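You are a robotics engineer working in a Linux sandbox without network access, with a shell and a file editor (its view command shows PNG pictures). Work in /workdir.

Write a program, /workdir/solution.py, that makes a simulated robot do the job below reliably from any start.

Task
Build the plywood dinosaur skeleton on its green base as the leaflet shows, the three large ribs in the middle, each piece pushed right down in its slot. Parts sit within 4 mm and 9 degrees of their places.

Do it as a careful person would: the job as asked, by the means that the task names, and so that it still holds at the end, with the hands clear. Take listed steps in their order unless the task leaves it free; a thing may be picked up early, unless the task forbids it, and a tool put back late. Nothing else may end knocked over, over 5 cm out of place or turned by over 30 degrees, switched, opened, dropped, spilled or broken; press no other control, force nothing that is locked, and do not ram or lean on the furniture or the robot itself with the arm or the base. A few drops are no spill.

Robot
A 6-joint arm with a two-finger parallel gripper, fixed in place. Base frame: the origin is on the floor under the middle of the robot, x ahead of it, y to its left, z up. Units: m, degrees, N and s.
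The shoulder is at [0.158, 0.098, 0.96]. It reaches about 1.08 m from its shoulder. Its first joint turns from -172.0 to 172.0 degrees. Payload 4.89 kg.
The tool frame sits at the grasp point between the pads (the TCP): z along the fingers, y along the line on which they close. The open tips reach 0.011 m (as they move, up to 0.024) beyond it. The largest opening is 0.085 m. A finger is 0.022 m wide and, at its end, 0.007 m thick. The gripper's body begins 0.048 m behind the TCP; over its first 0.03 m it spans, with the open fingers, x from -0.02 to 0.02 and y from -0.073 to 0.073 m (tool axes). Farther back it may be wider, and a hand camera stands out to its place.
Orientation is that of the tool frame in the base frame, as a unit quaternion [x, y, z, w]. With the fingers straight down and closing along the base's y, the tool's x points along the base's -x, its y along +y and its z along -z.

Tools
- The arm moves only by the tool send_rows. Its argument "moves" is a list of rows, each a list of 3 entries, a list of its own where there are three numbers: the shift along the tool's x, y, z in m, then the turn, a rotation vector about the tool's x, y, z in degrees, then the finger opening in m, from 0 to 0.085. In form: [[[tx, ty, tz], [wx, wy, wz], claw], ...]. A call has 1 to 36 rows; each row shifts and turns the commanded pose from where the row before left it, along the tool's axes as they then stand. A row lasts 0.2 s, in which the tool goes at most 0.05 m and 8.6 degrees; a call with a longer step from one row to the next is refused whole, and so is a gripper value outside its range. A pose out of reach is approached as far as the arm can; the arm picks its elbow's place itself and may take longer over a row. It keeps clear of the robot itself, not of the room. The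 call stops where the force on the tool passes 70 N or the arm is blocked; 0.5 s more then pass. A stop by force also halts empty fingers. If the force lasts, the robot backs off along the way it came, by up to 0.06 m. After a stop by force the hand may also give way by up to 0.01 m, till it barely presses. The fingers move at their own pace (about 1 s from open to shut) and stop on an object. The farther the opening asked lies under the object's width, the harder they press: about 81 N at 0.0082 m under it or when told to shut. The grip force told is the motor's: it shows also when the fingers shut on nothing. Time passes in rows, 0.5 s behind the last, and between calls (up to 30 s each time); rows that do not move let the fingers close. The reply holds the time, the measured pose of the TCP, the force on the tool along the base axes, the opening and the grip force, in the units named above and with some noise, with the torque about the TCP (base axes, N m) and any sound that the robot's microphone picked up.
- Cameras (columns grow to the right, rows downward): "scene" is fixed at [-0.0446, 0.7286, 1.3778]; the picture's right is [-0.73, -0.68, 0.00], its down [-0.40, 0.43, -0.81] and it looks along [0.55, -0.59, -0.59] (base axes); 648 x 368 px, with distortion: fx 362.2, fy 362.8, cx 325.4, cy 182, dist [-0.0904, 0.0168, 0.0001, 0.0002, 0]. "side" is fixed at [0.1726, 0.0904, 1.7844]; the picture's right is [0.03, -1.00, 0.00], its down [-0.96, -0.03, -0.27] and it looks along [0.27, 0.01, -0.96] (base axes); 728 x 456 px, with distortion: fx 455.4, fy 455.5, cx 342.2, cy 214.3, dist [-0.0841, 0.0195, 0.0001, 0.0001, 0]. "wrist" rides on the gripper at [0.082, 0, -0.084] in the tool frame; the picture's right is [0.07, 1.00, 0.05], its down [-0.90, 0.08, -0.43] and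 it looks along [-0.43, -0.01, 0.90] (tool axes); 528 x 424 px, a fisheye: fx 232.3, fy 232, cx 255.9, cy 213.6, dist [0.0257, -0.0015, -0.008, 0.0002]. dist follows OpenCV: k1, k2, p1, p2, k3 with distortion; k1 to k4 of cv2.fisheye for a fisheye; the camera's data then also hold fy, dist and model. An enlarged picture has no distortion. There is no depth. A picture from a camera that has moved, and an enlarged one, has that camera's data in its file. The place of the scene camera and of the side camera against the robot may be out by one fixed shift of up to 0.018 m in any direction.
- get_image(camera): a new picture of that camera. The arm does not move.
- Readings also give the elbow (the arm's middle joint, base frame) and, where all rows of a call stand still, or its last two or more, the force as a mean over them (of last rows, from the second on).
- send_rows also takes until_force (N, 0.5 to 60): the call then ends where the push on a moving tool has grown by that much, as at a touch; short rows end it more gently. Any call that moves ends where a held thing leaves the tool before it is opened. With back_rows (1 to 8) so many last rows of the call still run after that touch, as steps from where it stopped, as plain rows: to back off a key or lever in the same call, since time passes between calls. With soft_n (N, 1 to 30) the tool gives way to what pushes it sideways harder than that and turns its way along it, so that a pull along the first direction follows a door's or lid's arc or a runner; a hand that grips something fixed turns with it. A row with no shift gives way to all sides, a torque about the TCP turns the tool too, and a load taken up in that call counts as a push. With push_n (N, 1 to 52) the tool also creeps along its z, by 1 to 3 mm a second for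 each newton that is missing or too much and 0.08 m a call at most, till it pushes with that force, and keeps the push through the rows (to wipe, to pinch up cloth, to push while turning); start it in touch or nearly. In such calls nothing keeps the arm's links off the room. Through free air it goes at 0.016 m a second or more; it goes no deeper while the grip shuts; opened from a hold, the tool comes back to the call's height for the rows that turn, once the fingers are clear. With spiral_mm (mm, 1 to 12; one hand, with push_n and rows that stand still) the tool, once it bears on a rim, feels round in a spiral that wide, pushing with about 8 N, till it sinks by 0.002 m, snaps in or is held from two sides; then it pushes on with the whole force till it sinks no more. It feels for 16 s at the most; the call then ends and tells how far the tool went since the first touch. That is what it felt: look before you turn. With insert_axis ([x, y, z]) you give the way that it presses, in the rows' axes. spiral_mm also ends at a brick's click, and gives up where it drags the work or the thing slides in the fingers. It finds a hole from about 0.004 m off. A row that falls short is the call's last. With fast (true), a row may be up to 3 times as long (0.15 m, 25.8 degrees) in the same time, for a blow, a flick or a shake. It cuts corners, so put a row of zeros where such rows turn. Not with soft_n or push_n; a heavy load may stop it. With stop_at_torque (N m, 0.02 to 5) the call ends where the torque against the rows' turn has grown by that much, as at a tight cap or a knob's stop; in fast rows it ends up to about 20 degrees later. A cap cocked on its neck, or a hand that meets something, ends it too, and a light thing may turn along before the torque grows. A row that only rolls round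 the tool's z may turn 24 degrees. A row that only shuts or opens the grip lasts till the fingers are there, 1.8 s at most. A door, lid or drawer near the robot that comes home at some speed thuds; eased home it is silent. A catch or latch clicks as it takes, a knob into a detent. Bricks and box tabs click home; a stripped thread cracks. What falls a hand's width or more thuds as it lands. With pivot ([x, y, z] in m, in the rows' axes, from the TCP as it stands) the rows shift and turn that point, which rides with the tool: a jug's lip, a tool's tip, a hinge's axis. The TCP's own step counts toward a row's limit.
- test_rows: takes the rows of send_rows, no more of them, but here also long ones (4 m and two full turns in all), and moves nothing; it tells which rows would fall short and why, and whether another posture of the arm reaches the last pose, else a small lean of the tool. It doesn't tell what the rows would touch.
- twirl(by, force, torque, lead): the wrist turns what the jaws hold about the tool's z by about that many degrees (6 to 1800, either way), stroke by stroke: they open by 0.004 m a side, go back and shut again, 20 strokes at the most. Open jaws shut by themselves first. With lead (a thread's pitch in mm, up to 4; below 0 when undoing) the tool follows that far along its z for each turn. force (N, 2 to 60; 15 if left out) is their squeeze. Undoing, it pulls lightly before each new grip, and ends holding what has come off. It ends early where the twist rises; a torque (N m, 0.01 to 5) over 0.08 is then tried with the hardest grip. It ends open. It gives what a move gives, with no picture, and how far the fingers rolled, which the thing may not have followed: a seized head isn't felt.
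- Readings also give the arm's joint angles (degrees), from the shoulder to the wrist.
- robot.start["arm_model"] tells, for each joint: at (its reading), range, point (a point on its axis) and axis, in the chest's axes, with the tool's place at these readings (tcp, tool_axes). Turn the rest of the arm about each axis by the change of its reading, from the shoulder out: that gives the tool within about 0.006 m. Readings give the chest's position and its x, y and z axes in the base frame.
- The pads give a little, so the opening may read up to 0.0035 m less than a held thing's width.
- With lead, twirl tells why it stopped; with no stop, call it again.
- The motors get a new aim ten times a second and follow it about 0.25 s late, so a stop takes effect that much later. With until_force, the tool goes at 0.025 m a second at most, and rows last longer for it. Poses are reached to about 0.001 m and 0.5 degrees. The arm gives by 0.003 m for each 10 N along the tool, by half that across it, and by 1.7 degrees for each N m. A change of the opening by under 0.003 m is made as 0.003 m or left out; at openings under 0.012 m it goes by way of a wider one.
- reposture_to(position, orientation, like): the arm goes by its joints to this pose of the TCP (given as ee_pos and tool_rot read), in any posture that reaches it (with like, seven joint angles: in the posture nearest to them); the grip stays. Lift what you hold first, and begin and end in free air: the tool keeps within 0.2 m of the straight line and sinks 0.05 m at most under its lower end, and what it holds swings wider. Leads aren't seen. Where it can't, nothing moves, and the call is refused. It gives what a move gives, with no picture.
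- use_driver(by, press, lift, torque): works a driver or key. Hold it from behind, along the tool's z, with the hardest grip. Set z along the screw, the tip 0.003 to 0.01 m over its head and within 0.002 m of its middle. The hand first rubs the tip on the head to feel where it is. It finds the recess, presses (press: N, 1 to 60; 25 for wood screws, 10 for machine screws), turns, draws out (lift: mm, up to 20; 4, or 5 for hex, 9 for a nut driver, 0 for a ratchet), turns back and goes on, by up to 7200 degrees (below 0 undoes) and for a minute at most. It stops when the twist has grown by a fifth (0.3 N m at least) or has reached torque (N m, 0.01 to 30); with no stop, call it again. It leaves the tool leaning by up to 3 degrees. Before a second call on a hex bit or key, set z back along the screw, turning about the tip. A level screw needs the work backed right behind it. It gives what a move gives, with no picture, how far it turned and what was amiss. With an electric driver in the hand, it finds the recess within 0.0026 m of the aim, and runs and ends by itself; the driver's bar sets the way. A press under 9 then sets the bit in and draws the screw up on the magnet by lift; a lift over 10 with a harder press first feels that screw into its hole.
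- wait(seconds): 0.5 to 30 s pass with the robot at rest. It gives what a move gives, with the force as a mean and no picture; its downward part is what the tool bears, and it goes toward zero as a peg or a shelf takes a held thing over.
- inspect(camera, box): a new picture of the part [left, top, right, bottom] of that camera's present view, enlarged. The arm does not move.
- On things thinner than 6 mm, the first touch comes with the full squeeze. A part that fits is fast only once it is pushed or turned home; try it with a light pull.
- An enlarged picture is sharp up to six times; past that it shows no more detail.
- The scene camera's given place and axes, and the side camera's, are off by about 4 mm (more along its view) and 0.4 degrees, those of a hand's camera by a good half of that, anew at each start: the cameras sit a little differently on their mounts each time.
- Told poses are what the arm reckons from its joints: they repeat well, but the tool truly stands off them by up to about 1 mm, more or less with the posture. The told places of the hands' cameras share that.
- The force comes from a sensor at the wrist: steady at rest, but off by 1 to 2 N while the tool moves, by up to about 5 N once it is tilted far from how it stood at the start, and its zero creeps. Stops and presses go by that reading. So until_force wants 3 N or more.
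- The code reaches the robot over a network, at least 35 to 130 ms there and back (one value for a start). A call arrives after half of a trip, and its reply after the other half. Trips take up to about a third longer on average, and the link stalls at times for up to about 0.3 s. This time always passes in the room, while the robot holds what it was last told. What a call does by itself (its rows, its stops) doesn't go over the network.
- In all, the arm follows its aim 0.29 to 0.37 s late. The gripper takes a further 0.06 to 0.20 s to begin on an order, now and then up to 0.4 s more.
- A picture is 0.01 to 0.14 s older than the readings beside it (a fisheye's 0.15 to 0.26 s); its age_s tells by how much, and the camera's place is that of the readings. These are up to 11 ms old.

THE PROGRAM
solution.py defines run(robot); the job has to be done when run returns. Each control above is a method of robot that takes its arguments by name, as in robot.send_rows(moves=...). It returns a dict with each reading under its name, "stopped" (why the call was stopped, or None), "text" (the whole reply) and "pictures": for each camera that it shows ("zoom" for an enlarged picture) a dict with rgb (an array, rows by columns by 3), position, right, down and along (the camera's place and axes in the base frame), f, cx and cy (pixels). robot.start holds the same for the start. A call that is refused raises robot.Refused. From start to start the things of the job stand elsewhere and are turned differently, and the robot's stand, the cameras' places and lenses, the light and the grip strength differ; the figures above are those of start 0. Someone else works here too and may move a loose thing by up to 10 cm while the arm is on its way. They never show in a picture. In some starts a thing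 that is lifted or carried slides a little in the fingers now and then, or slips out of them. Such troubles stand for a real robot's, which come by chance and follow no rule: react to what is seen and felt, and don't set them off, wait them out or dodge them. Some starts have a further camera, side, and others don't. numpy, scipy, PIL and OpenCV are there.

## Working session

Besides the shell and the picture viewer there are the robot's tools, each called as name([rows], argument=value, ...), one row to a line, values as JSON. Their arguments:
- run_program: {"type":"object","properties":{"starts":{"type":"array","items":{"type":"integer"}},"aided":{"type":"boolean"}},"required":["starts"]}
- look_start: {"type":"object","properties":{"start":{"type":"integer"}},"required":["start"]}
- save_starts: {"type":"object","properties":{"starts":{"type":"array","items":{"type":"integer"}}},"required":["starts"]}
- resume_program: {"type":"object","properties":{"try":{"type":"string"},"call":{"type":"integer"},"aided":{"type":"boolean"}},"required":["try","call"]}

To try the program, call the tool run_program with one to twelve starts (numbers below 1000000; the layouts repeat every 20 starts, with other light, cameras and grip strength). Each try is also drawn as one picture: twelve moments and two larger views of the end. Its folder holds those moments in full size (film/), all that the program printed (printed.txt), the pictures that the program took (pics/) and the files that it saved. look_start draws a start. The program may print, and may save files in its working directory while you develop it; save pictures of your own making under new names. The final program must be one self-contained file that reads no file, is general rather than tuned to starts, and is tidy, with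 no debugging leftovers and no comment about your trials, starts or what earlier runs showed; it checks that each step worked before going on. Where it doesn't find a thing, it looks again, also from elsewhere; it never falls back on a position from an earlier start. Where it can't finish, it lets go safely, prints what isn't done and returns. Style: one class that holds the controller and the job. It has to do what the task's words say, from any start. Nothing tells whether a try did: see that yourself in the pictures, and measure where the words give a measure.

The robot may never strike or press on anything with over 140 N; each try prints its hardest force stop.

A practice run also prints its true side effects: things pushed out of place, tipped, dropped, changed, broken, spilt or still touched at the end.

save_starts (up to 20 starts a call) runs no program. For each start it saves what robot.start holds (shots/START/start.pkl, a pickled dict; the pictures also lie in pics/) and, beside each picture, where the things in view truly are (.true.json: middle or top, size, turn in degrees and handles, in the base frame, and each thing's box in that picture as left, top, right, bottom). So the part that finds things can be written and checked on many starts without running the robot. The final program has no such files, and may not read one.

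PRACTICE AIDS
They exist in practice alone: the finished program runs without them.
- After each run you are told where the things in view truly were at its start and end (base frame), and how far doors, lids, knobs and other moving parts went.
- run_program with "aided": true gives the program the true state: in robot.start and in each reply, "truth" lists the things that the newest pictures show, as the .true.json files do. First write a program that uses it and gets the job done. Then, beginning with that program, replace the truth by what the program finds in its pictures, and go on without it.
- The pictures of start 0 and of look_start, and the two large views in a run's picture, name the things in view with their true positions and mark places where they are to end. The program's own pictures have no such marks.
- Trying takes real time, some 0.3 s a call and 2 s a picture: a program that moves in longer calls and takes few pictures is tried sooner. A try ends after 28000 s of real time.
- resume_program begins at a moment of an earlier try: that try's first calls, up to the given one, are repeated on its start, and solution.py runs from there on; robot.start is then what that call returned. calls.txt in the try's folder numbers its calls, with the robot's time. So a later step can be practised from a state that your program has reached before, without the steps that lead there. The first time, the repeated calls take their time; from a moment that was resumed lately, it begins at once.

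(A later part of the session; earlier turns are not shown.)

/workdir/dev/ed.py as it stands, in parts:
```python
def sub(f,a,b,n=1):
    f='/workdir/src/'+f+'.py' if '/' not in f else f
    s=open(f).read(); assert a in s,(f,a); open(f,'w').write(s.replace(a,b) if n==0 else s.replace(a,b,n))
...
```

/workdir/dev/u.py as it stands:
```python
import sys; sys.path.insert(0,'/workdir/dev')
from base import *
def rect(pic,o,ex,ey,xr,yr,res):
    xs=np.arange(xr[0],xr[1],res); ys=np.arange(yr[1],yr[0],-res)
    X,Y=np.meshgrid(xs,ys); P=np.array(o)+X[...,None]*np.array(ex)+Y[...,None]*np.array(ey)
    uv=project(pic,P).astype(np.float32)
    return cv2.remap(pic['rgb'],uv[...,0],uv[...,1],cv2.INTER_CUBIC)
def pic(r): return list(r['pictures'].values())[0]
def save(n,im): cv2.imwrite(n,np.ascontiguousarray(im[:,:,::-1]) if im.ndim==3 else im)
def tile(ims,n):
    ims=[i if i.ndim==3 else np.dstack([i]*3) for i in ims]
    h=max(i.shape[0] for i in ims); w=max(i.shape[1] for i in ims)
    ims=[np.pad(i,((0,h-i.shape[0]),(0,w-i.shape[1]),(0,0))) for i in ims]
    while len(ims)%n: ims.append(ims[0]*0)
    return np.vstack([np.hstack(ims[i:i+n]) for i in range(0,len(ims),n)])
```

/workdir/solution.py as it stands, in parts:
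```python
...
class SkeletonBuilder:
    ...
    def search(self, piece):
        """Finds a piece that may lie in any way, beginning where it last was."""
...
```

```bash
cd /workdir && cat src/m_control.py src/n_find.py
```

```text
class SkeletonBuilder:
    """The arm's controller and the job."""

    def __init__(self, robot):
        self.robot = robot
        self.reading = robot.start
        self.aim = self.tool
        self.opening = OPEN
        model = robot.start["arm_model"]
        joints = np.array(model["point"])
        self.pivot = joints[0] + robot.start["chest position"]
        self.sidestep = (joints[5] - joints[0]) @ model["axis"][1]
        links = length(np.cross(np.diff(joints, axis=0), model["axis"][1]))
        self.arm_length = links[2] + links[3] - 3 * MM
        self.wrist_length = abs((joints[6] - joints[5]) @ model["axis"][5])
        self.hand_length = (model["tcp"] - joints[5]) @ model["axis"][6]
        self.lens = view_of(robot.start["pictures"]["wrist"])
        self.mount = inverse(self.tool) @ self.lens.pose
        self.correction = np.eye(4)
        self.paper = 0.0
        self.mm = MM
        self.site = self.table = self.base = self.leaflet = None
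        self.kit = []
        self.held = self.in_hand = None

    # The arm

    @property
    def tool(self):
        """The tool's measured pose."""
        pose = frame(self.reading["ee_pos"])
        pose[:3, :3] = Rotation.from_quat(self.reading["tool_rot"]).as_matrix()
        return pose

    def wrist(self, position, along):
        """The wrist's pose for a tool that points along a direction. Its x leads to the forearm."""
        centre = position - self.hand_length * along
        x, y, _ = centre - self.pivot
        swing = np.arctan2(y, x) - np.arcsin(min(self.sidestep / np.hypot(x, y), 1))
        hinge = np.array([-np.sin(swing), np.cos(swing), 0])
        inward = unit(np.cross(hinge, along))
        return axes_at(centre, inward, np.cross(inward, hinge))

    def hand(self, position, twist=0.0, along=-UP):
        """The tool's pose with the last joint turned from the middle of its range by twist."""
        return axes_at(position, self.wrist(position, along)[:3, 0], along) @ frame(yaw=-twist)

    def twist(self, pose):
        return yaw_of(inverse(pose) @ self.hand(pose[:3, 3], along=pose[:3, 2]))

    def arm_boxes(self, pose, opening, margin=0.0):
        spans = [((-45, 150), (-45, 55), (-50, 50)), ((50, 150), (-180, 0), (-50, 50))]
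        return (hand_boxes(pose, opening, margin)
                + boxes_at(self.wrist(pose[:3, 3], pose[:3, 2]), spans, margin))

    def within_reach(self, pose):
        """The pose, drawn in toward the robot if the arm is too short for it."""
        wrist = self.wrist(pose[:3, 3], pose[:3, 2])
        outward = np.cross(wrist[:3, 1], UP)
        end = transform(wrist, [self.wrist_length, 0, 0]) - self.pivot
        excess = end @ outward - np.sqrt(self.arm_length ** 2 - end[2] ** 2)
        return shifted(pose, -max(excess, 0) * outward)

    def rows_through(self, poses, step=0.04, turn_step=8 * DEG):
        """Rows that lead through the poses in straight lines, as far as the arm reaches."""
        way = [self.aim]
        for here, pose in zip([self.aim, *poses], poses):
            shift, turn = (pose - here)[:3, 3], turn_between(here, pose)
            count = int(max(length(shift) / step, length(turn) / turn_step)) + 1
            way += [self.within_reach(shifted(here, shift * part) @ nudge([0, 0, 0, *turn * part]))
                    for part in np.arange(1, count + 1) / count]
        return [[(inverse(a) @ b)[:3, 3].round(8).tolist(),
                 (turn_between(a, b) / DEG).round(6).tolist(), float(self.opening)]
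                for a, b in zip(way, way[1:])]

    def move(self, *poses, step=0.04, rest=0, **options):
        """Moves through the poses, then rests for some rows. Tells whether it went all the way."""
        rows = self.rows_through(poses + poses[-1:] * rest, step)
        for first in range(0, len(rows), 36):
            self.reading = self.robot.send_rows(moves=rows[first:first + 36], **options)
            arrived = not self.reading["stopped"] and "out of reach" not in self.reading["text"]
            if not arrived:
                break
        if not arrived and not options: dbg('SHORT', self.reading['stopped'], sounds(self.reading), poses[-1], self.tool)

        # The next rows start from the commanded pose, which lies close to the measured one.
        tool = self.tool
        goal = self.within_reach(poses[-1]) if arrived else tool
        self.aim = (shifted(tool, np.clip((goal - tool)[:3, 3], -0.5 * MM, 0.5 * MM))
                    @ nudge([0, 0, 0, *np.clip(turn_between(tool, goal), -0.004, 0.004)]))
        if self.held and ("left the tool" in self.reading["text"]
                          or self.reading["grip_width"] < PLY * self.mm / 3):
            dbg('SLIPPED', self.held.kind, len(self.robot.log), tool)
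            self.held.pose, self.held = tool @ self.in_hand, None
            raise InterruptedError("a piece slipped out of the fingers")
        return arrived

    def set_opening(self, opening):
        self.opening = opening
        self.move(self.aim, rest=1)

    # Room to move

    def bodies(self, *without):
        """All that is known to stand on the table."""
        known = [self.leaflet] + [body for body in self.kit if body.known]
        return [body for body in known if not any(body is other for other in (None, *without))]

    def slabs(self):
        return [self.table] + [body for body in self.bodies() if len(body.outline) == 4]

    def obstacles(self, *without):
        """Points on the bodies. Those of slabs lie a little low, as finger tips may skim them."""
        return np.vstack([np.zeros((0, 3))] + [
            transform(body.pose, body.skin) - 2 * MM * UP * (len(body.outline) == 4)
            for body in self.bodies(*without)])

    def is_roomy(self, pose, points, margin):
        """Whether the arm and what it holds keep a margin from the points."""
        boxes = self.arm_boxes(pose, max(self.reading["grip_width"], self.opening))
        if self.held:
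            boxes.append(posed(self.held, pose @ self.in_hand))
        points = points[points[:, 2] > lowest(boxes) - margin]
        return all(distances(box, points).min(initial=1) > margin for box in boxes)

    def raised(self, pose):
        """A pose above the given one at which the hand and its load are over the whole kit."""
        boxes = hand_boxes(pose, self.opening)
        if self.held:
            boxes.append(posed(self.held, pose @ self.in_hand))
        top = max((corners_of(body)[:, 2].max() for body in self.bodies(self.leaflet)), default=0)
        top = max(top, self.site[2, 3] + 126 * self.mm)
        pose, points = shifted(pose, max(top + 0.018 - lowest(boxes), 0) * UP), self.obstacles()
        while not self.is_roomy(pose, points, 0.015):
            pose = shifted(pose, 0.01 * UP)
        return pose

    def crossing(self, start, goal, height, count):
        """Poses on the way from a start to a goal, no lower than a height."""
        ends = [[*pose[:2, 3], max(pose[2, 3], height), *pose[:3, 2], self.twist(pose)]
                for pose in (start, goal)]
        return [self.hand(x[:3], x[6], unit(x[3:6])) for x in np.linspace(*ends, count)]

    def travel(self, goal, detour=True):
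        """Goes up, across above all that stands on the table, and down to a pose.

        Where the arm cannot follow that way, it goes over the middle of the site instead.
        """
        height, points = goal[2, 3], self.obstacles()
        while not all(self.is_roomy(pose, points, 0.012)
                      for pose in self.crossing(self.aim, goal, height, 16)):
            height += 0.01
        if self.move(*self.crossing(self.aim, goal, height, 5), goal, rest=2):
            return True
        return (detour and self.site is not None
                and self.travel(self.raised(self.hand(self.site[:3, 3])), False)
                and self.travel(goal, False))

    def can_reach(self, pose):
        """Whether the arm gets to a pose from above."""
        if length((self.within_reach(pose) - pose)[:3, 3]) > 0:
            return False
        way = [*self.crossing(self.aim, shifted(pose, 0.12 * UP), 0, 5), pose]
        rows = self.rows_through(way, 0.2, 40 * DEG)
        return pose[2, 2] < -0.99 or "fall short" not in self.robot.test_rows(moves=rows)["text"]

    # Looking

    def wrist_view(self, picture):
        hand = hand_boxes(self.tool, self.reading["grip_width"], 1 * MM)
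        return view_of(picture, self.correction, hand[:-1], self.paper)

    def past_load(self, view):
        """The view with the held piece among the things that hide a part of it."""
        load = [posed(self.held, self.tool @ self.in_hand)] if self.held else []
        return SimpleNamespace(**{**vars(view), "screens": view.screens + load})

    def glance(self):
        """The hand camera's whole picture."""
        picture = self.robot.get_image(camera="wrist")["pictures"]["wrist"]
        return self.past_load(self.wrist_view(picture))

    def close_up(self, points):
        """An enlarged picture of these points from the hand camera."""
        size = self.lens.size
        pixels = project(self.lens, points, self.tool @ self.mount @ self.correction)
        middle = np.clip((pixels.min(0) + pixels.max(0)) / 2, 40, size - 40)
        half = np.maximum(np.ptp(pixels, axis=0) / 2, size / 12)
        box = [int(v) for v in (*np.maximum(middle - half, 0), *np.minimum(middle + half, size))]
        return self.wrist_view(self.robot.inspect(camera="wrist", box=box)["pictures"]["zoom"])

    def sight(self, piece, margin):
        """A close-up of an upright piece that shows its face."""
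        poses = [self.raised(axes_at(middle_of(piece), side * unit(piece.pose[:3, 1] * [1, 1, 0]),
                                     -UP)) for side in (1, -1)]
        self.travel(min(poses, key=lambda pose: abs(self.twist(pose))))
        return self.close_up(corners_of(piece, margin))

    def circle(self, point, look):
        """Views of a point from three sides."""
        views = []
        twists = np.array([-120, 0, 120]) * DEG
        for twist in twists[::-1] if self.twist(self.aim) > 0 else twists:
            self.travel(self.raised(self.hand(point, twist) @ frame([0.04, 0, 0])))
            views.append(look())
        return views

    # Finding the kit

    def site_at(self, point):
        """A frame at a point, with its x leading away from the robot."""
        return frame(point, np.arctan2(*(point - self.pivot)[1::-1]))

    def measure_base(self, guess):
        """Measures the base, the kit's size and how the hand camera truly sits."""
        site = self.site_at(np.append(guess[:2], self.tool[2, 3]))
        views, lines = [], []
        for side in (-0.1, 0.1):
            place = transform(site, [-0.06, side, 0])
            self.travel(self.hand(place))
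            view = self.glance()
            patches = green_patches(view)
            if not patches:
                return False
            lines.append((view.pose[:3, 3], patches[0][:3, 3]))
            views.append(self.close_up(corners_of(block(np.array(BASE) * MM, patches[0]), 0.015)))
        top = meeting_point(lines)
        scale = length(top - lines[1][0]) / length(lines[1][1] - lines[1][0])
        base = block(np.array(BASE) * scale * MM, frame(top - 12 * MM * UP, yaw_of(patches[0])),
                     "green")
        above = top + 0.14 * UP
        for twist in (-100, 100, 0):
            self.travel(self.hand(above, twist * DEG))
            views.append(self.close_up(corners_of(base, 0.015)))

        def place(x):
            return ([base.pose @ nudge(x[:6]) @ np.diag([1 + x[6]] * 3 + [1])],
                    [view.pose @ nudge(x[7:]) for view in views])

        spread = [0.02, 0.02, 0.02, 0.001, 0.001, 0.1, 0.08, *[0.003] * 3, *[0.004] * 3]
        x = fit(views, [base], place, spread, reaches=(15, 10, 6, 3, 3, 1.5, 1.5, 0.8, 0.8, 0.8))
        (pose,), cameras = place(x)
        views = [posed(view, camera) for view, camera in zip(views, cameras)]
        if agreement(views, [posed(base, pose)]) < 0.6:
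            return False
        self.mm = scale * (1 + x[6]) * MM
        base = block(np.array(BASE) * self.mm, frame(pose[:3, 3], yaw_of(pose)), "green")
        slots = np.array([[66, 24, 16], [66, -24, 16], [-66, 41, 16], [-66, -41, 16]]) * self.mm
        base.pose = min((base.pose, base.pose @ frame(yaw=np.pi)), key=lambda pose: sum(
            sample(view.tints["white"], project(view, transform(pose, slots))).sum()
            for view in views))

        # Pictures cannot tell the camera's place along the tool, but a touch on the base can.
        axis = views[-1].pose[:3, :3].T @ UP
        top = transform(base.pose, base.high * UP) + tip_reach(0) * UP
        self.opening = 0.0
        self.move(self.hand(top + 0.02 * UP), rest=4)
        touched = not self.move(shifted(self.aim, -0.04 * UP), step=0.002, until_force=4)
        error = self.tool[2, 3] - top[2]
        self.opening = OPEN
        self.move(shifted(self.aim, 0.15 * UP))
        self.correction = nudge(x[7:]) @ frame(error * axis)
        self.base = posed(base, shifted(base.pose, error * UP))
        self.site = self.site_at(self.base.pose[:3, 3])
        dbg('base', self.base.pose, 'k', self.mm * 1000, 'corr', self.correction, 'zerr', error * 1000)
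        return touched

    def find_base(self):
        for camera in ("scene", "side", "wrist"):
            if camera in self.robot.start["pictures"]:
                picture = self.robot.get_image(camera=camera)["pictures"][camera]
                for patch in green_patches(view_of(picture))[:1]:
                    if self.measure_base(patch[:3, 3]):
                        return
        raise RuntimeError("the green base was not found")

    def draw_kit(self):
        """Draws the kit to size, each holder standing at the table's height over the origin."""
        def add(body, kind, group):
            vars(body).update(kind=kind, group=group, drawn=body.pose, known=False)
            self.kit.append(body)

        floor = frame(self.site[2, 3] * UP)
        self.table = block((4, 4, 0.1), shifted(floor, -0.1 * UP))
        add(self.base, "base", "skeleton")
        self.base.drawn, self.base.known = floor, True
        for name, (boxes, pieces) in HOLDERS.items():
            for size, place, tint in boxes:
                pose = shifted(floor, np.array(place) * self.mm)
                add(block(np.array(size) * self.mm, pose, tint), name, name)
            for kind, place in pieces:
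                pose = shifted(floor, np.array(place) * self.mm)
                thickness = SKULL_THICKNESS if kind == "skull" else PLY
                add(prism(outline_of(kind) * self.mm, thickness * self.mm, pose, "wood"), kind, name)

    def members(self, name):
        return [body for body in self.kit if body.group == name]

    def overview(self, offset):
        """Whole pictures of the table from its near side and from its far side."""
        views = []
        row = np.linspace(-0.42, 0.42, 5) + offset
        for x, twist, sides in ((0.03, 150, row), (-0.11, 0, row[::-1])):
            for y in sides:
                place = transform(self.site, [x, y, 0.24])
                self.travel(self.raised(self.hand(place, twist * DEG)))
                views.append(self.glance())
        change = paper_tint(views)
        self.paper += change
        for view in views:
            view.tints["wood"] -= change
        return views

    def survey(self, names, offset=0.0):
        """Looks over the whole table for groups that stand as they are drawn."""
        views = self.overview(offset)
        self.leaflet = find_leaflet(views, self.site) or self.leaflet
        dbg('leaflet', self.leaflet.thickness, middle_of(self.leaflet), self.leaflet.pose, 'paper', self.paper)
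        for body in self.kit:
            body.known &= body.group not in names
        tint = "green" if "skeleton" in names else "wood"
        heights = np.arange(20, 95, 10) if tint == "wood" else np.array([15])
        points = transform(self.site, grid(np.arange(-130, 120) * 3 * MM,
                                           np.arange(-225, 225) * 3 * MM, heights * self.mm))
        solid = carve(views, [cv2.dilate(likeness(view, tint), None) for view in views], points)
        for name in names:
            group, others = self.members(name), self.bodies()
            filled = solid > 0.05
            for body in self.bodies(self.leaflet):
                solid[filled] *= distances(body, points[filled]) > 8 * MM
            marks = [body for body in group if body.tint == tint]
            merit, pose = best_upright(views, group, marks, solid, points, others)
            dbg(name, merit, pose)
            if merit > 0.55:
                for body in group:
                    body.pose, body.known = pose @ body.drawn, True

    def align(self, views, bodies, spread, least, reaches=(4, 2, 1, 0.6, 0.4)):
        """Moves bodies, as one, onto their edges if the views agree well enough with that."""
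        others = self.bodies(*bodies)
        motion = fit_together(views, bodies, spread, others, reaches)
        moved = [posed(body, motion @ body.pose) for body in bodies]
        dbg('   fit', bodies[0].kind, len(bodies), agreement(views, moved, others), inverse(bodies[0].pose) @ moved[0].pose)
        if agreement(views, moved, others) < least:
            return False
        for body in bodies:
            body.pose = motion @ body.pose
        return True

    def search(self, piece):
        """Finds a piece that may lie in any way, beginning where it last was."""
        piece.known = False
        self.opening = OPEN
        last = np.append(middle_of(piece)[:2], self.site[2, 3])
        centres = list(transform(self.site, [[0, y, 0] for y in (-0.35, 0, 0.35)]))
        centres.sort(key=lambda centre: length(centre - last))
        for centre in ([last] if piece.group == "loose" else []) + centres:
            views = self.circle(centre, self.glance)
            for cloud in stray_wood(views, self.bodies(), centre)[:3]:
                dbg('   cloud', len(cloud), cloud.mean(0))
                reach = length(piece.high - piece.low) / 2 + 0.015
                box = cloud.mean(0) + np.vstack([np.eye(3), -np.eye(3)]) * reach
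                views = self.circle(cloud.mean(0), lambda: self.close_up(box))
                merit, pose = best_pose(views, piece, cloud, self.bodies())
                if merit > 0.66:
                    piece.pose, piece.known, piece.group = pose, True, "loose"
                    dbg('FOUND', piece.kind, merit, pose); tr(self, piece)
                    return
        raise RuntimeError(f"the {piece.kind} was not found")

    def locate(self, piece):
        """Makes sure where a piece is, and looks for it if it is not where it was."""
        if piece.group in HOLDERS:
            for offset in (0.05, -0.08, None):
                if piece.known:
                    view = self.sight(piece, 0.04)
                    if self.align([view], self.members(piece.group), ON_TABLE, 0.6):
                        if self.align([view], [piece], IN_HOLDER, 0.55, (1, 0.6)):
                            tr(self, piece)
                            return
                        break
                if offset:
                    dbg('MOVED', piece.group)
                    self.survey([piece.group], offset)
        elif piece.known and piece.pose[2, 2] > 0.99:
            if self.align([self.sight(piece, 0.015)], [piece], IN_SLOT, 0.45):
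                tr(self, piece)
                return
        self.search(piece)
```

```bash
cd /workdir && cat src/p_job.py dev/logwrap.py dev/drop.py dev/rep.py
```

```text
    # Choosing a grip

    def seats(self, kind, x, z, turn):
        """The places of a piece in the skeleton: two if it may face either way."""
        # Beyond the legs, a deeper push would only lever the backbone out of them.
        push, force = (4 * MM, 12) if abs(x) < 70 else (1.5 * MM, 7)
        return [SimpleNamespace(host=self.base, depth=GRIPS[kind][2] * self.mm, push=push,
                                local=frame(np.array([x, 0, z]) * self.mm, (turn + flip) * DEG),
                                force=force)
                for flip in ((0, 180) if kind in HALF_OUTLINES else (0,))]

    def free_places(self, piece, rests):
        """Places for a piece in these attitudes: on the table among the kit, then on a holder."""
        points = self.obstacles(piece)
        supports = [(self.site[2, 3], points[points[:, 2] < self.site[2, 3] + 0.01])]
        supports += [(corners_of(body)[:, 2].max(), corners_of(body, -0.01))
                     for body in self.bodies() if body.tint == "black"]
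        places = []
        for level, extent in supports:
            hull = cv2.convexHull(np.float32(extent[:, :2]))[:, 0]
            crowd = cKDTree(points[points[:, 2] > level, :2])
            spots = grid(*map(np.arange, hull.min(0), hull.max(0), (0.01, 0.01))).reshape(-1, 2)
            spots, chosen = spots[inside(hull, spots)], []
            for spot in spots[np.argsort(-crowd.query(spots)[0])]:
                if len(chosen) < 16 and all(length(spot - other) > 0.035 for other in chosen):
                    chosen.append(spot)
            for spot, rest, yaw in product(chosen, rests, range(0, 360, 15)):
                rest = rest @ frame(-piece.middle)
                height = level - transform(rest, piece.starts)[:, 2].min()
                pose = frame([*spot, height], yaw * DEG) @ rest
                shadow = transform(pose, piece.skin[::7])[:, :2]
                core = shadow[length(shadow - spot) < 0.06]
                if crowd.query(shadow)[0].min() > 0.012 and inside(hull, core).mean() > 0.8:
                    places.append(SimpleNamespace(host=self.table, depth=0.0, push=6 * MM, force=5,
                                                  local=inverse(self.table.pose) @ pose))
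        return places

    def has_room(self, tool, grip, points):
        """Whether the arm can get to and from a grip at this pose, among the given points."""
        if -tool[2, 2] < np.cos(MOST_LEAN) or abs(self.twist(tool)) > 166 * DEG:
            return False
        shut = hand_boxes(tool, grip.width)
        spread = self.arm_boxes(tool, grip.opening, 1.2 * MM)
        corners = np.vstack([corners_of(box) for box in shut + spread[-2:]])
        return not (any(distances(slab, corners).min() < -1.5 * MM for slab in self.slabs())
                    or any(in_the_way(points, spread, -APPROACH * tool[:3, 2], UP))
                    or any(in_the_way(points, spread + [shut[0], shut[4]], UP)))

    def choices(self, piece, grips, places, points, verdicts):
        """The places that a piece can be brought to among points, each with the best grip."""
        def passes(test, key, *arguments):
            key = test.__name__, id(grip), key.tobytes()
            if key not in verdicts:
                verdicts[key] = test(*arguments)
            return verdicts[key]

        def fits(pose):
            return (passes(can_hold, pose[2], posed(piece, pose), grip, self.site[2, 3])
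                    and passes(self.has_room, pose, pose @ grip.pose, grip, points))

        def reaches(pose):
            return passes(self.can_reach, pose, pose @ grip.pose)

        alongs = np.array([grip.pose[:3, 2] for grip in grips])
        flaws = np.array([grip.flaw for grip in grips])
        for place in places:
            start, end = ends = np.array([piece.pose, place.host.pose @ place.local])
            leans = np.arccos(np.clip(-alongs @ ends[:, 2, :3].T, -1, 1))
            costs = flaws + ((leans / (25 * DEG)) ** 2).sum(1)
            usable = np.flatnonzero((leans.max(1) < MOST_LEAN) & np.isfinite(flaws))
            for index in usable[np.argsort(costs[usable])]:
                grip = grips[index]
                if not fits(start) or fits(end) and not reaches(start):
                    flaws[index] = np.inf
                elif fits(end) and reaches(end):
                    twists = [self.twist(tool) for tool in ends @ grip.pose]
                    yield SimpleNamespace(grip=grip, place=place, pose=end,
                                          cost=costs[index] + length(twists) / 3)
                    break

    def plan(self, piece, seats):
        """A grip and where it takes the piece: to its seat, or else to where it lies better."""
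        points, verdicts = self.obstacles(piece), {}

        def ways(body, grips, places, later=0):
            for way in self.choices(body, grips, places, points, verdicts):
                way.cost += later
                yield way

        def cost(found):
            return min((way.cost for way in found), default=np.inf)

        def onward(body):
            found = list(ways(body, grips, seats))
            return found if cost(found) < 16 else [*found, *islice(ways(body, grips, stands, 3), 4)]

        def by_lying():
            for way in ways(piece, grips, self.free_places(piece, LYING)):
                way.cost += cost(onward(posed(piece, way.pose)))
                if way.cost < np.inf:
                    yield way

        usual = usual_grips(piece, self.mm)
        found = [way for grip in usual for way in ways(piece, [grip], seats)]
        if not found:
            grips = other_grips(piece)
            stands = [] if piece.kind == "backbone" else self.free_places(piece, STANDING)[:72]
            found = onward(piece)
        if cost(found) > 17:
            found += islice(by_lying(), 12)
        if cost(found) > 24:
            slants = self.free_places(piece, tipping(piece))[:200]
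            found += islice(ways(piece, grips, slants, 18), 12)
        best = min(found, key=lambda way: way.cost, default=None)
        if best and best.grip.flaw: dbg('  plan', describe(self, piece, best))
        return best

    def way_out(self, piece):
        """The shift along the table after which a gripped piece has least in its way up."""
        points = self.obstacles(piece)
        points = points[points[:, 2] > self.site[2, 3] + 20 * self.mm]
        boxes = [piece, *hand_boxes(self.tool, self.reading["grip_width"])]
        own = transform(piece.pose, piece.skin)
        in_slot = any(distances(slab, own).min() < -1.5 * MM for slab in self.slabs())
        if in_slot or piece.group != "loose" or sum(in_the_way(points, boxes, UP)) < 12:
            return np.zeros(3)
        shifts = [np.array([far * np.cos(angle), far * np.sin(angle), 0]) * MM
                  for far in (0, 12, 25, 50, 80) for angle in np.arange(0, 360, 30) * DEG]
        return min(shifts, key=lambda shift: sum(in_the_way(points, boxes, 3 * MM * UP, shift, UP))
                   + length(shift) / 0.01)

    # Building

    def draw_out(self, piece):
        """Sets the finger tips on a piece that cannot be gripped, and draws it toward the open."""
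        points = self.obstacles(piece)
        own = transform(piece.pose, piece.skin)
        tall = points[points[:, 2] > own[:, 2].min() + 3 * MM]
        crowd = cKDTree(tall[:, :2])
        shifts = [np.array([far * np.cos(angle), far * np.sin(angle), 0]) * MM
                  for far in (25, 50) for angle in np.arange(0, 360, 20) * DEG]
        shifts.sort(key=lambda shift: sum(in_the_way(tall, [piece], shift)) * MM
                    - np.minimum(crowd.query((own + shift)[::5, :2])[0], 0.05).mean())
        for shift, touch in product(shifts[:12], touches(piece)):
            tools = [shifted(piece.pose @ touch.pose, shift * part) for part in (0, 0.5, 1)]
            if (all(self.has_room(tool, touch, points) for tool in tools)
                    and self.can_reach(tools[0])):
                break
        else:
            raise RuntimeError(f"the {piece.kind} cannot be reached where it lies")
        dbg('  DRAW', shift * 1000, touch.point * 1000, np.arccos(-tools[0][2, 2]) / DEG)
        piece.known, piece.group = False, "loose"
        self.opening = 0.0
        if self.travel(shifted(tools[0], 0.008 * UP)):
            self.move(shifted(tools[0], -0.004 * UP), step=0.002, until_force=4)
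            pressed = shifted(self.aim, -1 * MM * UP)
            self.move(pressed, shifted(pressed, shift), step=0.004, until_force=10)
            self.move(shifted(self.aim, 0.03 * UP))

    def pick(self, piece, grip):
        """Grips a piece and lifts it. Tells whether it is in the hand."""
        goal = piece.pose @ grip.pose
        before = goal @ frame(-APPROACH * UP)
        self.opening = grip.opening
        if not self.travel(before):
            return False
        self.move(goal, step=0.004, rest=1, until_force=6)
        if length((self.tool - goal)[:3, 3]) < 3 * MM:
            self.set_opening(0.0)
        dbg('  shut', self.reading['grip_width'], grip.width, self.reading['force'], inverse(goal) @ self.tool, 'lean', np.arccos(-goal[2, 2]) / DEG, 'twist', self.twist(goal) / DEG, self.reading['joint angles'][-1])
        if not -3.7 * MM < self.reading["grip_width"] - grip.width < 4 * MM:
            self.set_opening(grip.opening)
            self.move(before, step=0.01)
            return False
        shift = self.way_out(piece)
        if shift.any(): dbg('  way out', shift * 1000)
        self.held, self.in_hand = piece, centred(inverse(self.tool) @ piece.pose, grip)
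        piece.known, piece.group = False, "loose"
        free = shifted(self.aim, 3 * MM * UP)
        self.move(free, shifted(free, shift), shifted(free, shift + 0.027 * UP), step=0.01)
        return True

    def measure_grip(self, grip, points):
        """Measures how the held piece sits. The close-up that it gives also shows the points."""
        tool = self.tool
        piece = posed(self.held, tool @ self.in_hand)
        view = self.close_up(np.vstack([corners_of(piece, 0.015), *points]))
        before = self.in_hand
        self.in_hand = inverse(tool) @ pose_between_pads(view, piece, tool, grip)
        dbg('   slid', self.in_hand @ inverse(before)); tr(self, posed(piece, tool @ self.in_hand))
        return self.past_load(view)

    def line_up(self, goal):
        """Goes to a pose, and evens out the arm's own error at the foot of the held piece."""
        self.move(goal, rest=2)
        for _ in range(3):
            miss = ((goal - self.tool) @ self.in_hand)[:3, 3] * [1, 1, 0]
            dbg('   miss', miss * 1000)
            if np.abs(miss).max() < 0.55 * MM:
                return
            self.move(shifted(self.aim, miss), rest=2)

    def put(self, grip, place):
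        """Pushes the held piece down into a place and lets go. Tells whether it went in."""
        def goal(height, aside=(0, 0)):
            pose = place.host.pose @ place.local @ frame(np.append(aside, 0) * MM)
            return shifted(pose @ inverse(self.in_hand), height * UP)

        skeleton = self.members("skeleton") * (place.host is self.base)
        for offset in (0.05, -0.08, None):
            if not self.travel(self.raised(goal(0))):
                return False
            wide = self.measure_grip(grip, [corners_of(body, 0.01) for body in skeleton])
            if not skeleton or self.align([wide], skeleton, ON_TABLE, 0.45):
                break
            if not offset:
                return False
            dbg('BASE MOVED')
            self.survey(["skeleton"], offset)

        for aside in PROBES:
            self.move(goal(place.depth + 0.01), rest=2)
            close = self.measure_grip(grip, [])
            if skeleton:
                self.align([wide, close], skeleton, ON_TABLE, 0.45, (2, 1, 0.6, 0.4))
            self.line_up(goal(place.depth + 3 * MM, aside))
            self.move(shifted(self.aim, -(place.depth + 3 * MM + place.push) * UP),
                      step=0.003, rest=2, until_force=place.force)
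            dbg('  in', aside, inverse(goal(0)) @ self.tool, self.reading['force'])
            if (self.tool - goal(0))[2, 3] < 6 * MM:
                self.held.pose = place.host.pose @ place.local
                self.let_go(grip.opening)
                return True
        return False

    def let_go(self, opening):
        self.held.known, self.held = True, None
        self.set_opening(opening)
        self.move(self.aim @ frame(-APPROACH * UP), step=0.015)

    def set_aside(self, grip):
        """Sets the held piece down on the table, or else on whatever is below it."""
        points = self.obstacles()
        for place in self.free_places(self.held, STANDING + LYING):
            piece = posed(self.held, place.host.pose @ place.local)
            if (can_hold(piece, grip, self.site[2, 3])
                    and self.has_room(piece.pose @ grip.pose, grip, points)
                    and self.can_reach(piece.pose @ grip.pose)):
                if self.put(grip, place):
                    return
                break
        self.move(shifted(self.aim, -0.3 * UP), step=0.005, until_force=4)
        self.held.pose = self.tool @ self.in_hand
        self.let_go(grip.opening)

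    def add(self, kind, x, z, turn):
        """One step of the leaflet. It is tried again until the piece is seen in its seat."""
        dbg('STEP', kind, self.reading['time'], len(self.robot.log))
        piece = next(body for body in self.kit if body.kind == kind and body.group != "skeleton")
        seats = self.seats(kind, x, z, turn)
        for _ in range(10):
            self.locate(piece)
            for seat in seats:
                if is_near(piece, self.base.pose @ seat.local, 3 * MM, 6 * DEG):
                    piece.pose, piece.group = self.base.pose @ seat.local, "skeleton"
                    piece.drawn = self.base.drawn @ seat.local
                    return
            way = self.plan(piece, seats)
            try:
                if not way:
                    self.draw_out(piece)
                elif self.pick(piece, way.grip) and not self.put(way.grip, way.place):
                    self.set_aside(way.grip)
            except InterruptedError:
                print(f"The {kind} slipped out of the fingers.")
        raise RuntimeError(f"the {kind} could not be put in")

    def review(self):
        """Looks at the skeleton from three sides and names the pieces that are out of place."""
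        skeleton = self.members("skeleton")
        points = np.vstack([corners_of(body, 0.01) for body in skeleton])
        views = self.circle(self.base.pose[:3, 3], lambda: self.close_up(points))
        self.align(views, skeleton, ON_TABLE, 0.45)
        for piece in skeleton[1:]:
            seat = piece.pose
            if not (self.align(views, [piece], IN_SLOT, 0.45)
                    and is_near(piece, seat, 4 * MM, 9 * DEG)):
                print(f"Not done: a {piece.kind} is no longer in its place.")

    def build(self):
        steps = list(STEPS)
        try:
            self.find_base()
            self.draw_kit()
            self.survey(list(HOLDERS))
            while steps:
                self.add(*steps[0])
                steps.pop(0)
            self.review()
        except (RuntimeError, self.robot.Refused) as trouble:
            print(f"Stopped: {trouble}. Not put in: {', '.join(step[0] for step in steps)}.")
        self.move(shifted(self.aim, 0.05 * UP))


def run(robot):
    SkeletonBuilder(robot).build()

import pickle as _pk, traceback as _tb
class _Log:
    def __init__(s,r):
        s._r=r; s.start=r.start; s.Refused=r.Refused; s.log=[('start',{},r.start)]
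    def __getattr__(s,n):
        f=getattr(s._r,n)
        def g(**k):
            rep=f(**k); s.log.append((n,k,rep)); return rep
        return g
_run=run
def run(robot):
    w=_Log(robot)
    try: _run(w)
    except Exception: _tb.print_exc(file=__import__('sys').stdout)
    finally: _pk.dump(w.log,open('log.pkl','wb'))
def dbg(*a):
    def f(x):
        if isinstance(x,np.ndarray) and x.shape==(4,4):
            return '<'+' '.join(f'{v:.1f}' for v in x[:3,3]*1000)+' | '+' '.join(f'{v:.1f}' for v in Rotation.from_matrix(x[:3,:3]).as_rotvec(degrees=True))+'>'
        if isinstance(x,np.ndarray): return str(np.round(x,3).tolist())
        if isinstance(x,(float,np.floating)): return f'{x:.4g}'
        return str(x)
    print(*map(f,a),file=open('dbg.txt','a'))
def sounds(r): return [l for l in r['text'].split('\n') if not l.startswith(('time','ee_pos','tool_rot','force','torque','grip_w','grasp_f','joint','elbow','chest','stopped'))]
def tr(self, piece):
    r = self.robot.log[-1][2]
    c = middle_of(piece)
    for t in r.get('truth') or []:
        if t['name'].endswith(piece.kind) and length(c - t['centre']) < 0.015:
            dbg('      truth', (t['centre'] - c) @ piece.pose[:3, :3] * 1000, t['tilt'], np.arccos(piece.pose[2, 2]) / DEG)
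def describe(B,p,c):
    g=c.grip
    return f"{'seat' if c.place.host is B.base else 'up' if c.pose[2,2]>.9 else 'flat'} w{g.width*1e3:.0f} at{(g.point[::2]*1e3).round().astype(int)} l{np.arccos(min(-(p.pose@g.pose)[2,2],1))/DEG:.0f}/{np.arccos(min(-(c.pose@g.pose)[2,2],1))/DEG:.0f} f{g.flaw:.1f} c{c.cost:.0f}"
_states=[]
def _snap(name):
    f=getattr(SkeletonBuilder,name)
    def g(self,piece,*a):
        if piece.group=='loose' or name=='search':
            _states.append((len(self.robot.log),name,[b is piece for b in self.kit].index(True),_pk.dumps({k:v for k,v in vars(self).items() if k not in('robot','lens','reading')}|{'reading':{k:v for k,v in self.reading.items() if k!='pictures'}})))
            _pk.dump(_states,open('states.pkl','wb'))
        return f(self,piece,*a)
    setattr(SkeletonBuilder,name,g)
_snap('search'); _snap('plan')

DROP = lambda n, kind: True
class Dropper(SkeletonBuilder):
    n = 0
    def put(self, grip, place):
        if not self.armed:
            return super().put(grip, place)
        self.armed = False
        goal = self.raised(place.host.pose @ place.local @ inverse(self.in_hand))
        rows = self.rows_through(self.crossing(self.aim, goal, goal[2, 3], 5))
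        k = int(self.rng.integers(2, 11)) if self.rng.random() < 0.75 else int(self.rng.integers(5, len(rows)))
        k = min(k, len(rows) - 1, 32)
        rows = rows[:k + 3]
        for r in rows[k:]: r[2] = float(min(grip.width + 0.02, OPEN))
        self.held.pose, self.held = self.held.pose, None
        self.reading = self.robot.send_rows(moves=rows)
        self.piece.pose = self.tool @ self.in_hand
        self.aim = self.tool
        dbg('DROPPED', k, len(self.robot.log))
        raise InterruptedError
    def pick(self, piece, grip):
        self.piece = piece
        return super().pick(piece, grip)
    def add(self, kind, *a):
        self.n += 1
        if self.n == 1: self.rng = np.random.default_rng(int(self.mm * 1e9) % 1000)
        self.armed = DROP(self.n, kind)
        try:
            super().add(kind, *a)
        except RuntimeError as e:
            dbg('FAILED', e, len(self.robot.log)); print('FAILED', self.n, e)
            self.piece.kind += ' lost'
            if self.n <= 3 or kind == 'skull': raise
def run(robot):
    Dropper(robot).build()
#!/usr/bin/env python3
"""rep.py NNN : short report on runs (uses truth of the last pictures if aided)"""
import sys,glob,re,os
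for d in sorted(glob.glob(f'/workdir/runs/{sys.argv[1]}_start*'),key=lambda d:int(d.split('start')[1])):
    if len(sys.argv)>2 and d.split('start')[1] not in sys.argv[2:]: continue
    L=open(d+'/dbg.txt').read().split('\n') if os.path.exists(d+'/dbg.txt') else []
    print('==',os.path.basename(d),'steps',sum(l.startswith('STEP') for l in L),open(d+'/printed.txt').read().strip()[-700:])
    step=''; n=0
    for l in L:
        if l.startswith('STEP'): n+=1; step=f'{n}:'; continue
        t=l.strip(); f=[float(x) for x in re.findall(r'-?\d+\.?\d*(?:e-?\d+)?',t)]
        show=False
        if t.startswith('fit'): show=f[1]<0.68 or max(map(abs,f[2:5]))>2.5
        elif t.startswith('truth'): show=max(map(abs,f[:3]))>2
        elif t.startswith('slid'): show=max(map(abs,f[:3]))>2
        elif t.startswith('in '): show=f[4]<-2
        elif t.startswith('shut'): show=abs(f[0]-f[1])>0.001 or f[11]>3
        elif t.startswith('miss'): show=False
        elif t.startswith('upright'): show=max(f)<0.7
        elif t.startswith(('base','leaflet','rib holder','leg holder','backbone holder','table')): show=False
        else: show=bool(t)
        if show: print('  ',step,t[:230])
```

```bash
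cd /workdir && cat > dev/final.py <<'EOF'
#!/usr/bin/env python3
"""Builds the final solution.py (no dev lines)."""
import glob,re,ast
src=''.join(open(f).read() for f in sorted(glob.glob('/workdir/src/[a-z]_*.py')))
out=[]
for l in src.split('\n'):
    if re.search(r'\b(dbg|tr)\(',l) or l.rstrip().endswith('# dev'): continue
    out.append(l)
s='\n'.join(out)
ast.parse(s)
open('/workdir/solution.py','w').write(s)
for i,l in enumerate(out,1):
    if len(l)>100: print('long',i,len(l))
print(len(out),'lines')
EOF
cd dev && cat ed.py lib.py | head -120; python3 - <<'EOF'
from ed import *
sub('p_job.py',"        before = self.in_hand\n","        before = self.in_hand  # dev\n")
EOF
cd .. && python3 dev/final.py && python3 -m pyflakes solution.py
```

```text
def sub(f,a,b,n=1):
    f='/workdir/src/'+f+'.py' if '/' not in f else f
    s=open(f).read(); assert a in s,(f,a); open(f,'w').write(s.replace(a,b) if n==0 else s.replace(a,b,n))
def redef(f,name,new):
    """replace def name (any indent) by new text"""
    import re
    f='/workdir/src/'+f+'.py'
    L=open(f).read().split('\n')
    i=next(i for i,l in enumerate(L) if re.match(rf'\s*def {name}\(',l)); ind=len(L[i])-len(L[i].lstrip())
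    j=i+1
    while j<len(L) and (not L[j].strip() or len(L[j])-len(L[j].lstrip())>ind): j+=1
    while not L[j-1].strip(): j-=1
    L[i:j]=new.strip('\n').split('\n') if new else []
    open(f,'w').write('\n'.join(L))
import glob,pickle,json,sys,time
exec(compile(''.join(open(f).read() for f in sorted(glob.glob('/workdir/src/[a-z]_*.py'))),'/workdir/dev/all.py','exec'))
open('/workdir/dev/all.py','w').write(''.join(open(f).read() for f in sorted(glob.glob('/workdir/src/[a-z]_*.py'))))
from u import save,tile,pic
KS=np.array([0.9828,0.9564,0.972,0.9781,1.0674,1.111,1.0372,1.0826,1.0534,1.0493,0.9664,0.953,0.9769,1.0789,1.0379,1.1021,1.0652,1.094,0.9885,1.0024])/1.029
def draw(view,bodies,others=(),z=1):
    im=np.clip(view.rgb,0,255).astype(np.uint8); im=cv2.resize(im,None,fx=z,fy=z)
    for b in bodies:
        e=edge_points(view,b,list(bodies)+list(others))
        for p,c in zip(e.pixels,e.clear):
            q=(p+0.5)*z-0.5
            cv2.circle(im,(int(q[0]*16),int(q[1]*16)),10,(0,255,0) if c else (0,255,255),-1,cv2.LINE_AA,4)
    return im
def load(run):
    L=pickle.load(open(f'/workdir/runs/{run}/log.pkl','rb')); out=[]
    for i,(n,k,r) in enumerate(L):
        if 'ee_pos' in r:
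            tool=frame(r['ee_pos']); tool[:3,:3]=Rotation.from_quat(r['tool_rot']).as_matrix(); w=r['grip_width']
        if n in('inspect','get_image'):
            out.append(SimpleNamespace(call=i,kind=n,camera=k['camera'],pic=pic(r),tool=tool,width=w,truth=r.get('truth')))
    return L,out
def V(o,corr=np.eye(4),paper=0.0):
    v=view_of(o.pic,corr,hand_boxes(o.tool,o.width,MM)[:-1],paper); v.tool=o.tool; return v
def truth(s):
    T={}
    for c in('scene','wrist','side'):
        for t in json.load(open(f'/workdir/shots/{s%20}/pics/000_{c}.true.json'))['things']: T[(t['name'],tuple(t['centre']))]=t
    return list(T.values())
def six(T): return np.r_[T[:3,3]*1000,Rotation.from_matrix(T[:3,:3]).as_rotvec(degrees=True)].round(2)
np.set_printoptions(suppress=True,linewidth=200)

def true_bodies(s,things=None):
    k=KS[s%20]*MM; out=[]
    for t in things or truth(s):
        kind=t['name'].replace('dinosaur ','')
        if kind in GRIPS: b=prism(outline_of(kind)*k,(SKULL_THICKNESS if kind=='skull' else PLY)*k,np.eye(4),'wood')
        elif kind in('leg holder','rib holder'): b=block(np.array([200,230,16])*k,np.eye(4),'black')
        elif kind=='skeleton base': b=block(np.array(BASE)*k,np.eye(4),'green')
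        else: continue
        b.kind=kind; b.pose=frame(t['centre'],(t['yaw']+180)*DEG)@frame(-b.middle); out.append(b)
    return out
def union(obs,s=None):
    T={}
    for t in [t for o in obs for t in o.truth or []]+(truth(s) if s is not None else []):
        if not any(u['name']==t['name'] and length(np.subtract(u['centre'],t['centre']))<0.01 for u in T.values()): T[len(T)]=t
    return list(T.values())
def dbg(*a): print(*[np.round(x,3) if isinstance(x,(np.ndarray,float)) else x for x in a])
def calib(run):
    import re
    l=open(f'/workdir/runs/{run}/dbg.txt').read().split('\n')
    n=[float(x) for x in re.findall(r'-?\d+\.?\d*',next(x for x in l if x.startswith('base')))]
    return SimpleNamespace(base=frame(np.array(n[:3])*MM,n[5]*DEG),k=n[6],corr=nudge([*np.array(n[7:10])*MM,*np.array(n[10:13])*DEG]),paper=float(next(x for x in l if x.startswith('leaflet')).split()[-1]))
class Fake:
    Refused=KeyError
    def __init__(s,start): s.start=start; s.log=[]
    def test_rows(s,**k): return {'text':''}
def fake(run):
    """builder with the kit as surveyed in a run"""
    import re
    s=int(run.split('start')[1]); c=calib(run); l=open(f'/workdir/runs/{run}/dbg.txt').read().split('\n')
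    def pose(name):
        n=[float(x) for x in re.findall(r'-?\d+\.?\d*',next(x for x in l if x.startswith(name)).split('<')[1])]; return nudge([*np.array(n[:3])*MM,*np.array(n[3:6])*DEG])
    B=SkeletonBuilder(Fake(pickle.load(open(f'/workdir/shots/{s%40}/start.pkl','rb')))); B.mm=c.k*MM; B.paper=c.paper; B.correction=c.corr
    B.base=block(np.array(BASE)*B.mm,c.base,'green'); B.site=B.site_at(B.base.pose[:3,3]); B.draw_kit()
    for g in HOLDERS:
        for b in B.members(g): b.pose=pose(g)@b.drawn; b.known=True
    w=float(next(x for x in l if x.startswith('leaflet')).split()[1]); B.leaflet=prism(np.array(LEAFLET)*w,w,pose('leaflet'),'white')
    return B
def describe(B,p,c):
    g=c.grip
    return f"{'seat' if c.place.host is B.base else 'up' if c.pose[2,2]>.9 else 'flat'} w{g.width*1e3:.0f} at{(g.point[::2]*1e3).round().astype(int)} l{np.arccos(min(-(p.pose@g.pose)[2,2],1))/DEG:.0f}/{np.arccos(min(-(c.pose@g.pose)[2,2],1))/DEG:.0f} f{g.flaw:.1f} c{c.cost:.0f}"
def state(run,call,name=None):
    """builder and piece at the last search/plan at or before call"""
    S=[s for s in pickle.load(open(f'/workdir/runs/{run}/states.pkl','rb')) if s[0]<=call and name in(None,s[1])][-1]
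    B=SkeletonBuilder(Fake(pickle.load(open(f'/workdir/shots/{int(run.split("start")[1])%40}/start.pkl','rb')))); vars(B).update(pickle.loads(S[3]))
    return B,B.kit[S[2]]
long 685 101
long 688 101
long 833 119
long 1183 101
1569 lines
Traceback (most recent call last):
  File "<stdin>", line 2, in <module>
  File "/workdir/dev/ed.py", line 3, in sub
    s=open(f).read(); assert a in s,(f,a); open(f,'w').write(s.replace(a,b) if n==0 else s.replace(a,b,n))
      ~~~~^^^
FileNotFoundError: [Errno 2] No such file or directory: '/workdir/src/p_job.py.py'
python3.13: No module named pyflakes
```

```bash
cd /workdir && cat dev/t16.py dev/t15.py; nproc; df -h . | tail -1; du -sh runs
```

```text
# replays searches: cloud from the three glances, then best_pose on each following triple of close-ups
from lib import *
for a in sys.argv[1:]:
    run,call=a.split(':'); call=int(call); B,p=state(run,call,'search'); p.known=False
    L,out=load(run); c0=max(s[0] for s in pickle.load(open(f'../runs/{run}/states.pkl','rb')) if s[0]<=call and s[1]=='search')
    obs=[o for o in out if c0<=o.call<=call]; ims=[]
    for i in range(0,len(obs)-2,3):
        views=[V(o,B.correction,B.paper) for o in obs[i:i+3]]; t=time.time()
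        if obs[i].kind=='get_image':
            centre=np.mean([o.tool[:3,3] for o in obs[i:i+3]],0); centre[2]=B.site[2,3]
            clouds=stray_wood(views,B.bodies(),centre); print('clouds',centre.round(3),[(len(c),c.mean(0).round(3).tolist()) for c in clouds],f'{time.time()-t:.0f}s')
            if not ims:
                for v in views:
                    im=v.rgb.astype(np.uint8).copy()
                    for c in clouds:
                        for q in project(v,c): cv2.circle(im,tuple(int(x) for x in q),0,(255,0,255),-1)
                    ims.append(im)
                ims+=[np.dstack([((evidence(v,B.bodies())+1)*127).astype(np.uint8)]*3) for v in views]
    save('a.png',cv2.resize(tile(ims,3),None,fx=0.75,fy=0.75,interpolation=cv2.INTER_AREA))
from lib import *
for a in sys.argv[1:]:
    run,call=a.split(':'); B,p=state(run,int(call),'plan'); t=time.time()
    n=len(B.members('skeleton'))-1+sum('lost' in b.kind for b in B.kit); print(a,p.kind,STEPS[n],end=' ')
    B.travel=lambda *a:False
    try: B.plan(p,B.seats(*STEPS[n])) or B.draw_out(p)
    except RuntimeError as e: print(e)
    print(f'   {time.time()-t:.0f}s',flush=True)
2
/dev/vda        252G  4.2G   78G   6% /
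2.3G	runs
```

```bash
cd /workdir/dev && python3 - <<'EOF'
from ed import *
sub('p_job',"        before = self.in_hand\n","        before = self.in_hand  # dev\n")
EOF
cd .. && python3 dev/final.py && grep -n "sounds\|describe\|robot.log" solution.py
```

```text
long 685 101
long 688 101
long 833 119
long 1183 101
1568 lines
```

run_program(starts=[43,46])

```text
start 43: the program ran to its end; ended at 546 s after 292 calls; force stops 0; side effects: none; picture: runs/020_start43/film.png
truly, at the start (base frame, m): small leg frame middle [0.251, 0.544, 0.791], turned 121.0 degrees; large leg frame middle [0.3, 0.573, 0.796], turned 121.0 degrees; large rib middle [0.693, 0.092, 0.785], turned 137.0 degrees; large rib middle [0.76, 0.03, 0.785], turned 137.0 degrees; large rib middle [0.765, 0.103, 0.785], turned 137.0 degrees; small rib middle [0.654, 0.05, 0.776], turned 137.0 degrees; small rib middle [0.721, -0.012, 0.776], turned 137.0 degrees; tail bone middle [0.603, 0.02, 0.76], turned 137.0 degrees; tail bone middle [0.649, -0.022, 0.76], turned 137.0 degrees; tail bone middle [0.695, -0.065, 0.76], turned 137.0 degrees; neck frill middle [0.202, 0.514, 0.777], turned 121.0 degrees; horn piece middle [0.183, 0.435, 0.766], turned 121.0 degrees; dinosaur skull middle [0.226, 0.333, 0.756], turned -133.0 degrees; dinosaur backbone middle [0.377, 0.114, 0.782], turned -47.0 degrees; rib holder middle [0.707, 0.04, 0.741], turned -43.0 degrees; backbone holder middle [0.376, 0.115, 0.773], turned -47.0 degrees
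truly, at the end (base frame, m): small leg frame middle [0.359, 0.307, 0.79], turned 67.0 degrees; large leg frame middle [0.474, 0.258, 0.795], turned 67.0 degrees; large rib middle [0.397, 0.291, 0.827], turned 67.0 degrees; large rib middle [0.416, 0.283, 0.83], turned 67.0 degrees; large rib middle [0.435, 0.274, 0.83], turned 67.0 degrees; small rib middle [0.378, 0.299, 0.831], turned 67.0 degrees; small rib middle [0.455, 0.266, 0.839], turned 67.0 degrees; tail bone middle [0.498, 0.247, 0.837], turned 67.0 degrees; tail bone middle [0.52, 0.239, 0.826], turned 67.0 degrees; tail bone middle [0.54, 0.229, 0.815], turned 67.0 degrees; neck frill middle [0.336, 0.317, 0.845], turned 67.0 degrees; horn piece middle [0.293, 0.334, 0.864], turned 67.0 degrees; dinosaur skull middle [0.285, 0.338, 0.835], turned -23.0 degrees; dinosaur backbone middle [0.417, 0.282, 0.82], turned -23.0 degrees; skeleton base middle [0.416, 0.283, 0.741], turned -23.0 degrees; backbone holder middle [0.376, 0.115, 0.773], turned -47.0 degrees

start 46: the program ran to its end; ended at 760 s after 458 calls; force stops 0; side effects: none; picture: runs/020_start46/film.png
truly, at the start (base frame, m): small leg frame middle [0.615, 0.358, 0.81], turned 94.0 degrees; large leg frame middle [0.675, 0.362, 0.815], turned 94.0 degrees; large rib middle [0.751, -0.286, 0.804], turned 114.0 degrees; large rib middle [0.79, -0.374, 0.804], turned 114.0 degrees; large rib middle [0.826, -0.305, 0.804], turned 114.0 degrees; small rib middle [0.696, -0.31, 0.794], turned 114.0 degrees; small rib middle [0.735, -0.399, 0.794], turned 114.0 degrees; tail bone middle [0.633, -0.319, 0.777], turned 114.0 degrees; tail bone middle [0.66, -0.379, 0.777], turned 114.0 degrees; tail bone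 middle [0.687, -0.44, 0.777], turned 114.0 degrees; neck frill middle [0.554, 0.354, 0.795], turned 94.0 degrees; horn piece middle [0.498, 0.288, 0.783], turned 94.0 degrees; dinosaur skull middle [0.458, 0.494, 0.772], turned -8.0 degrees; dinosaur backbone middle [0.546, -0.026, 0.8], turned -76.0 degrees; backbone holder middle [0.546, -0.025, 0.79], turned -76.0 degrees; skeleton base middle [0.697, 0.032, 0.757], turned -89.0 degrees
truly, at the end (base frame, m): small leg frame middle [0.697, 0.099, 0.809], turned 1.0 degrees; large leg frame middle [0.7, -0.034, 0.814], turned 1.0 degrees; large rib middle [0.698, 0.055, 0.848], turned 1.0 degrees; large rib middle [0.698, 0.032, 0.851], turned -179.0 degrees; large rib middle [0.699, 0.01, 0.852], turned 1.0 degrees; small rib middle [0.697, 0.077, 0.853], turned 1.0 degrees; small rib middle [0.699, -0.012, 0.861], turned 1.0 degrees; tail bone middle [0.701, -0.062, 0.858], turned 1.0 degrees; tail bone middle [0.701, -0.087, 0.847], turned 1.0 degrees; tail bone middle [0.701, -0.111, 0.835], turned 1.0 degrees; neck frill middle [0.696, 0.125, 0.867], turned 2.0 degrees; horn piece middle [0.695, 0.174, 0.887], turned -178.0 degrees; dinosaur skull middle [0.694, 0.183, 0.857], turned -88.0 degrees; dinosaur backbone middle [0.698, 0.031, 0.84], turned -89.0 degrees; leaflet middle [0.91, 0.096, 0.888], turned -80.0 degrees; skeleton base middle [0.698, 0.032, 0.757], turned -89.0 degrees
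The large rib slipped out of the fingers.
```

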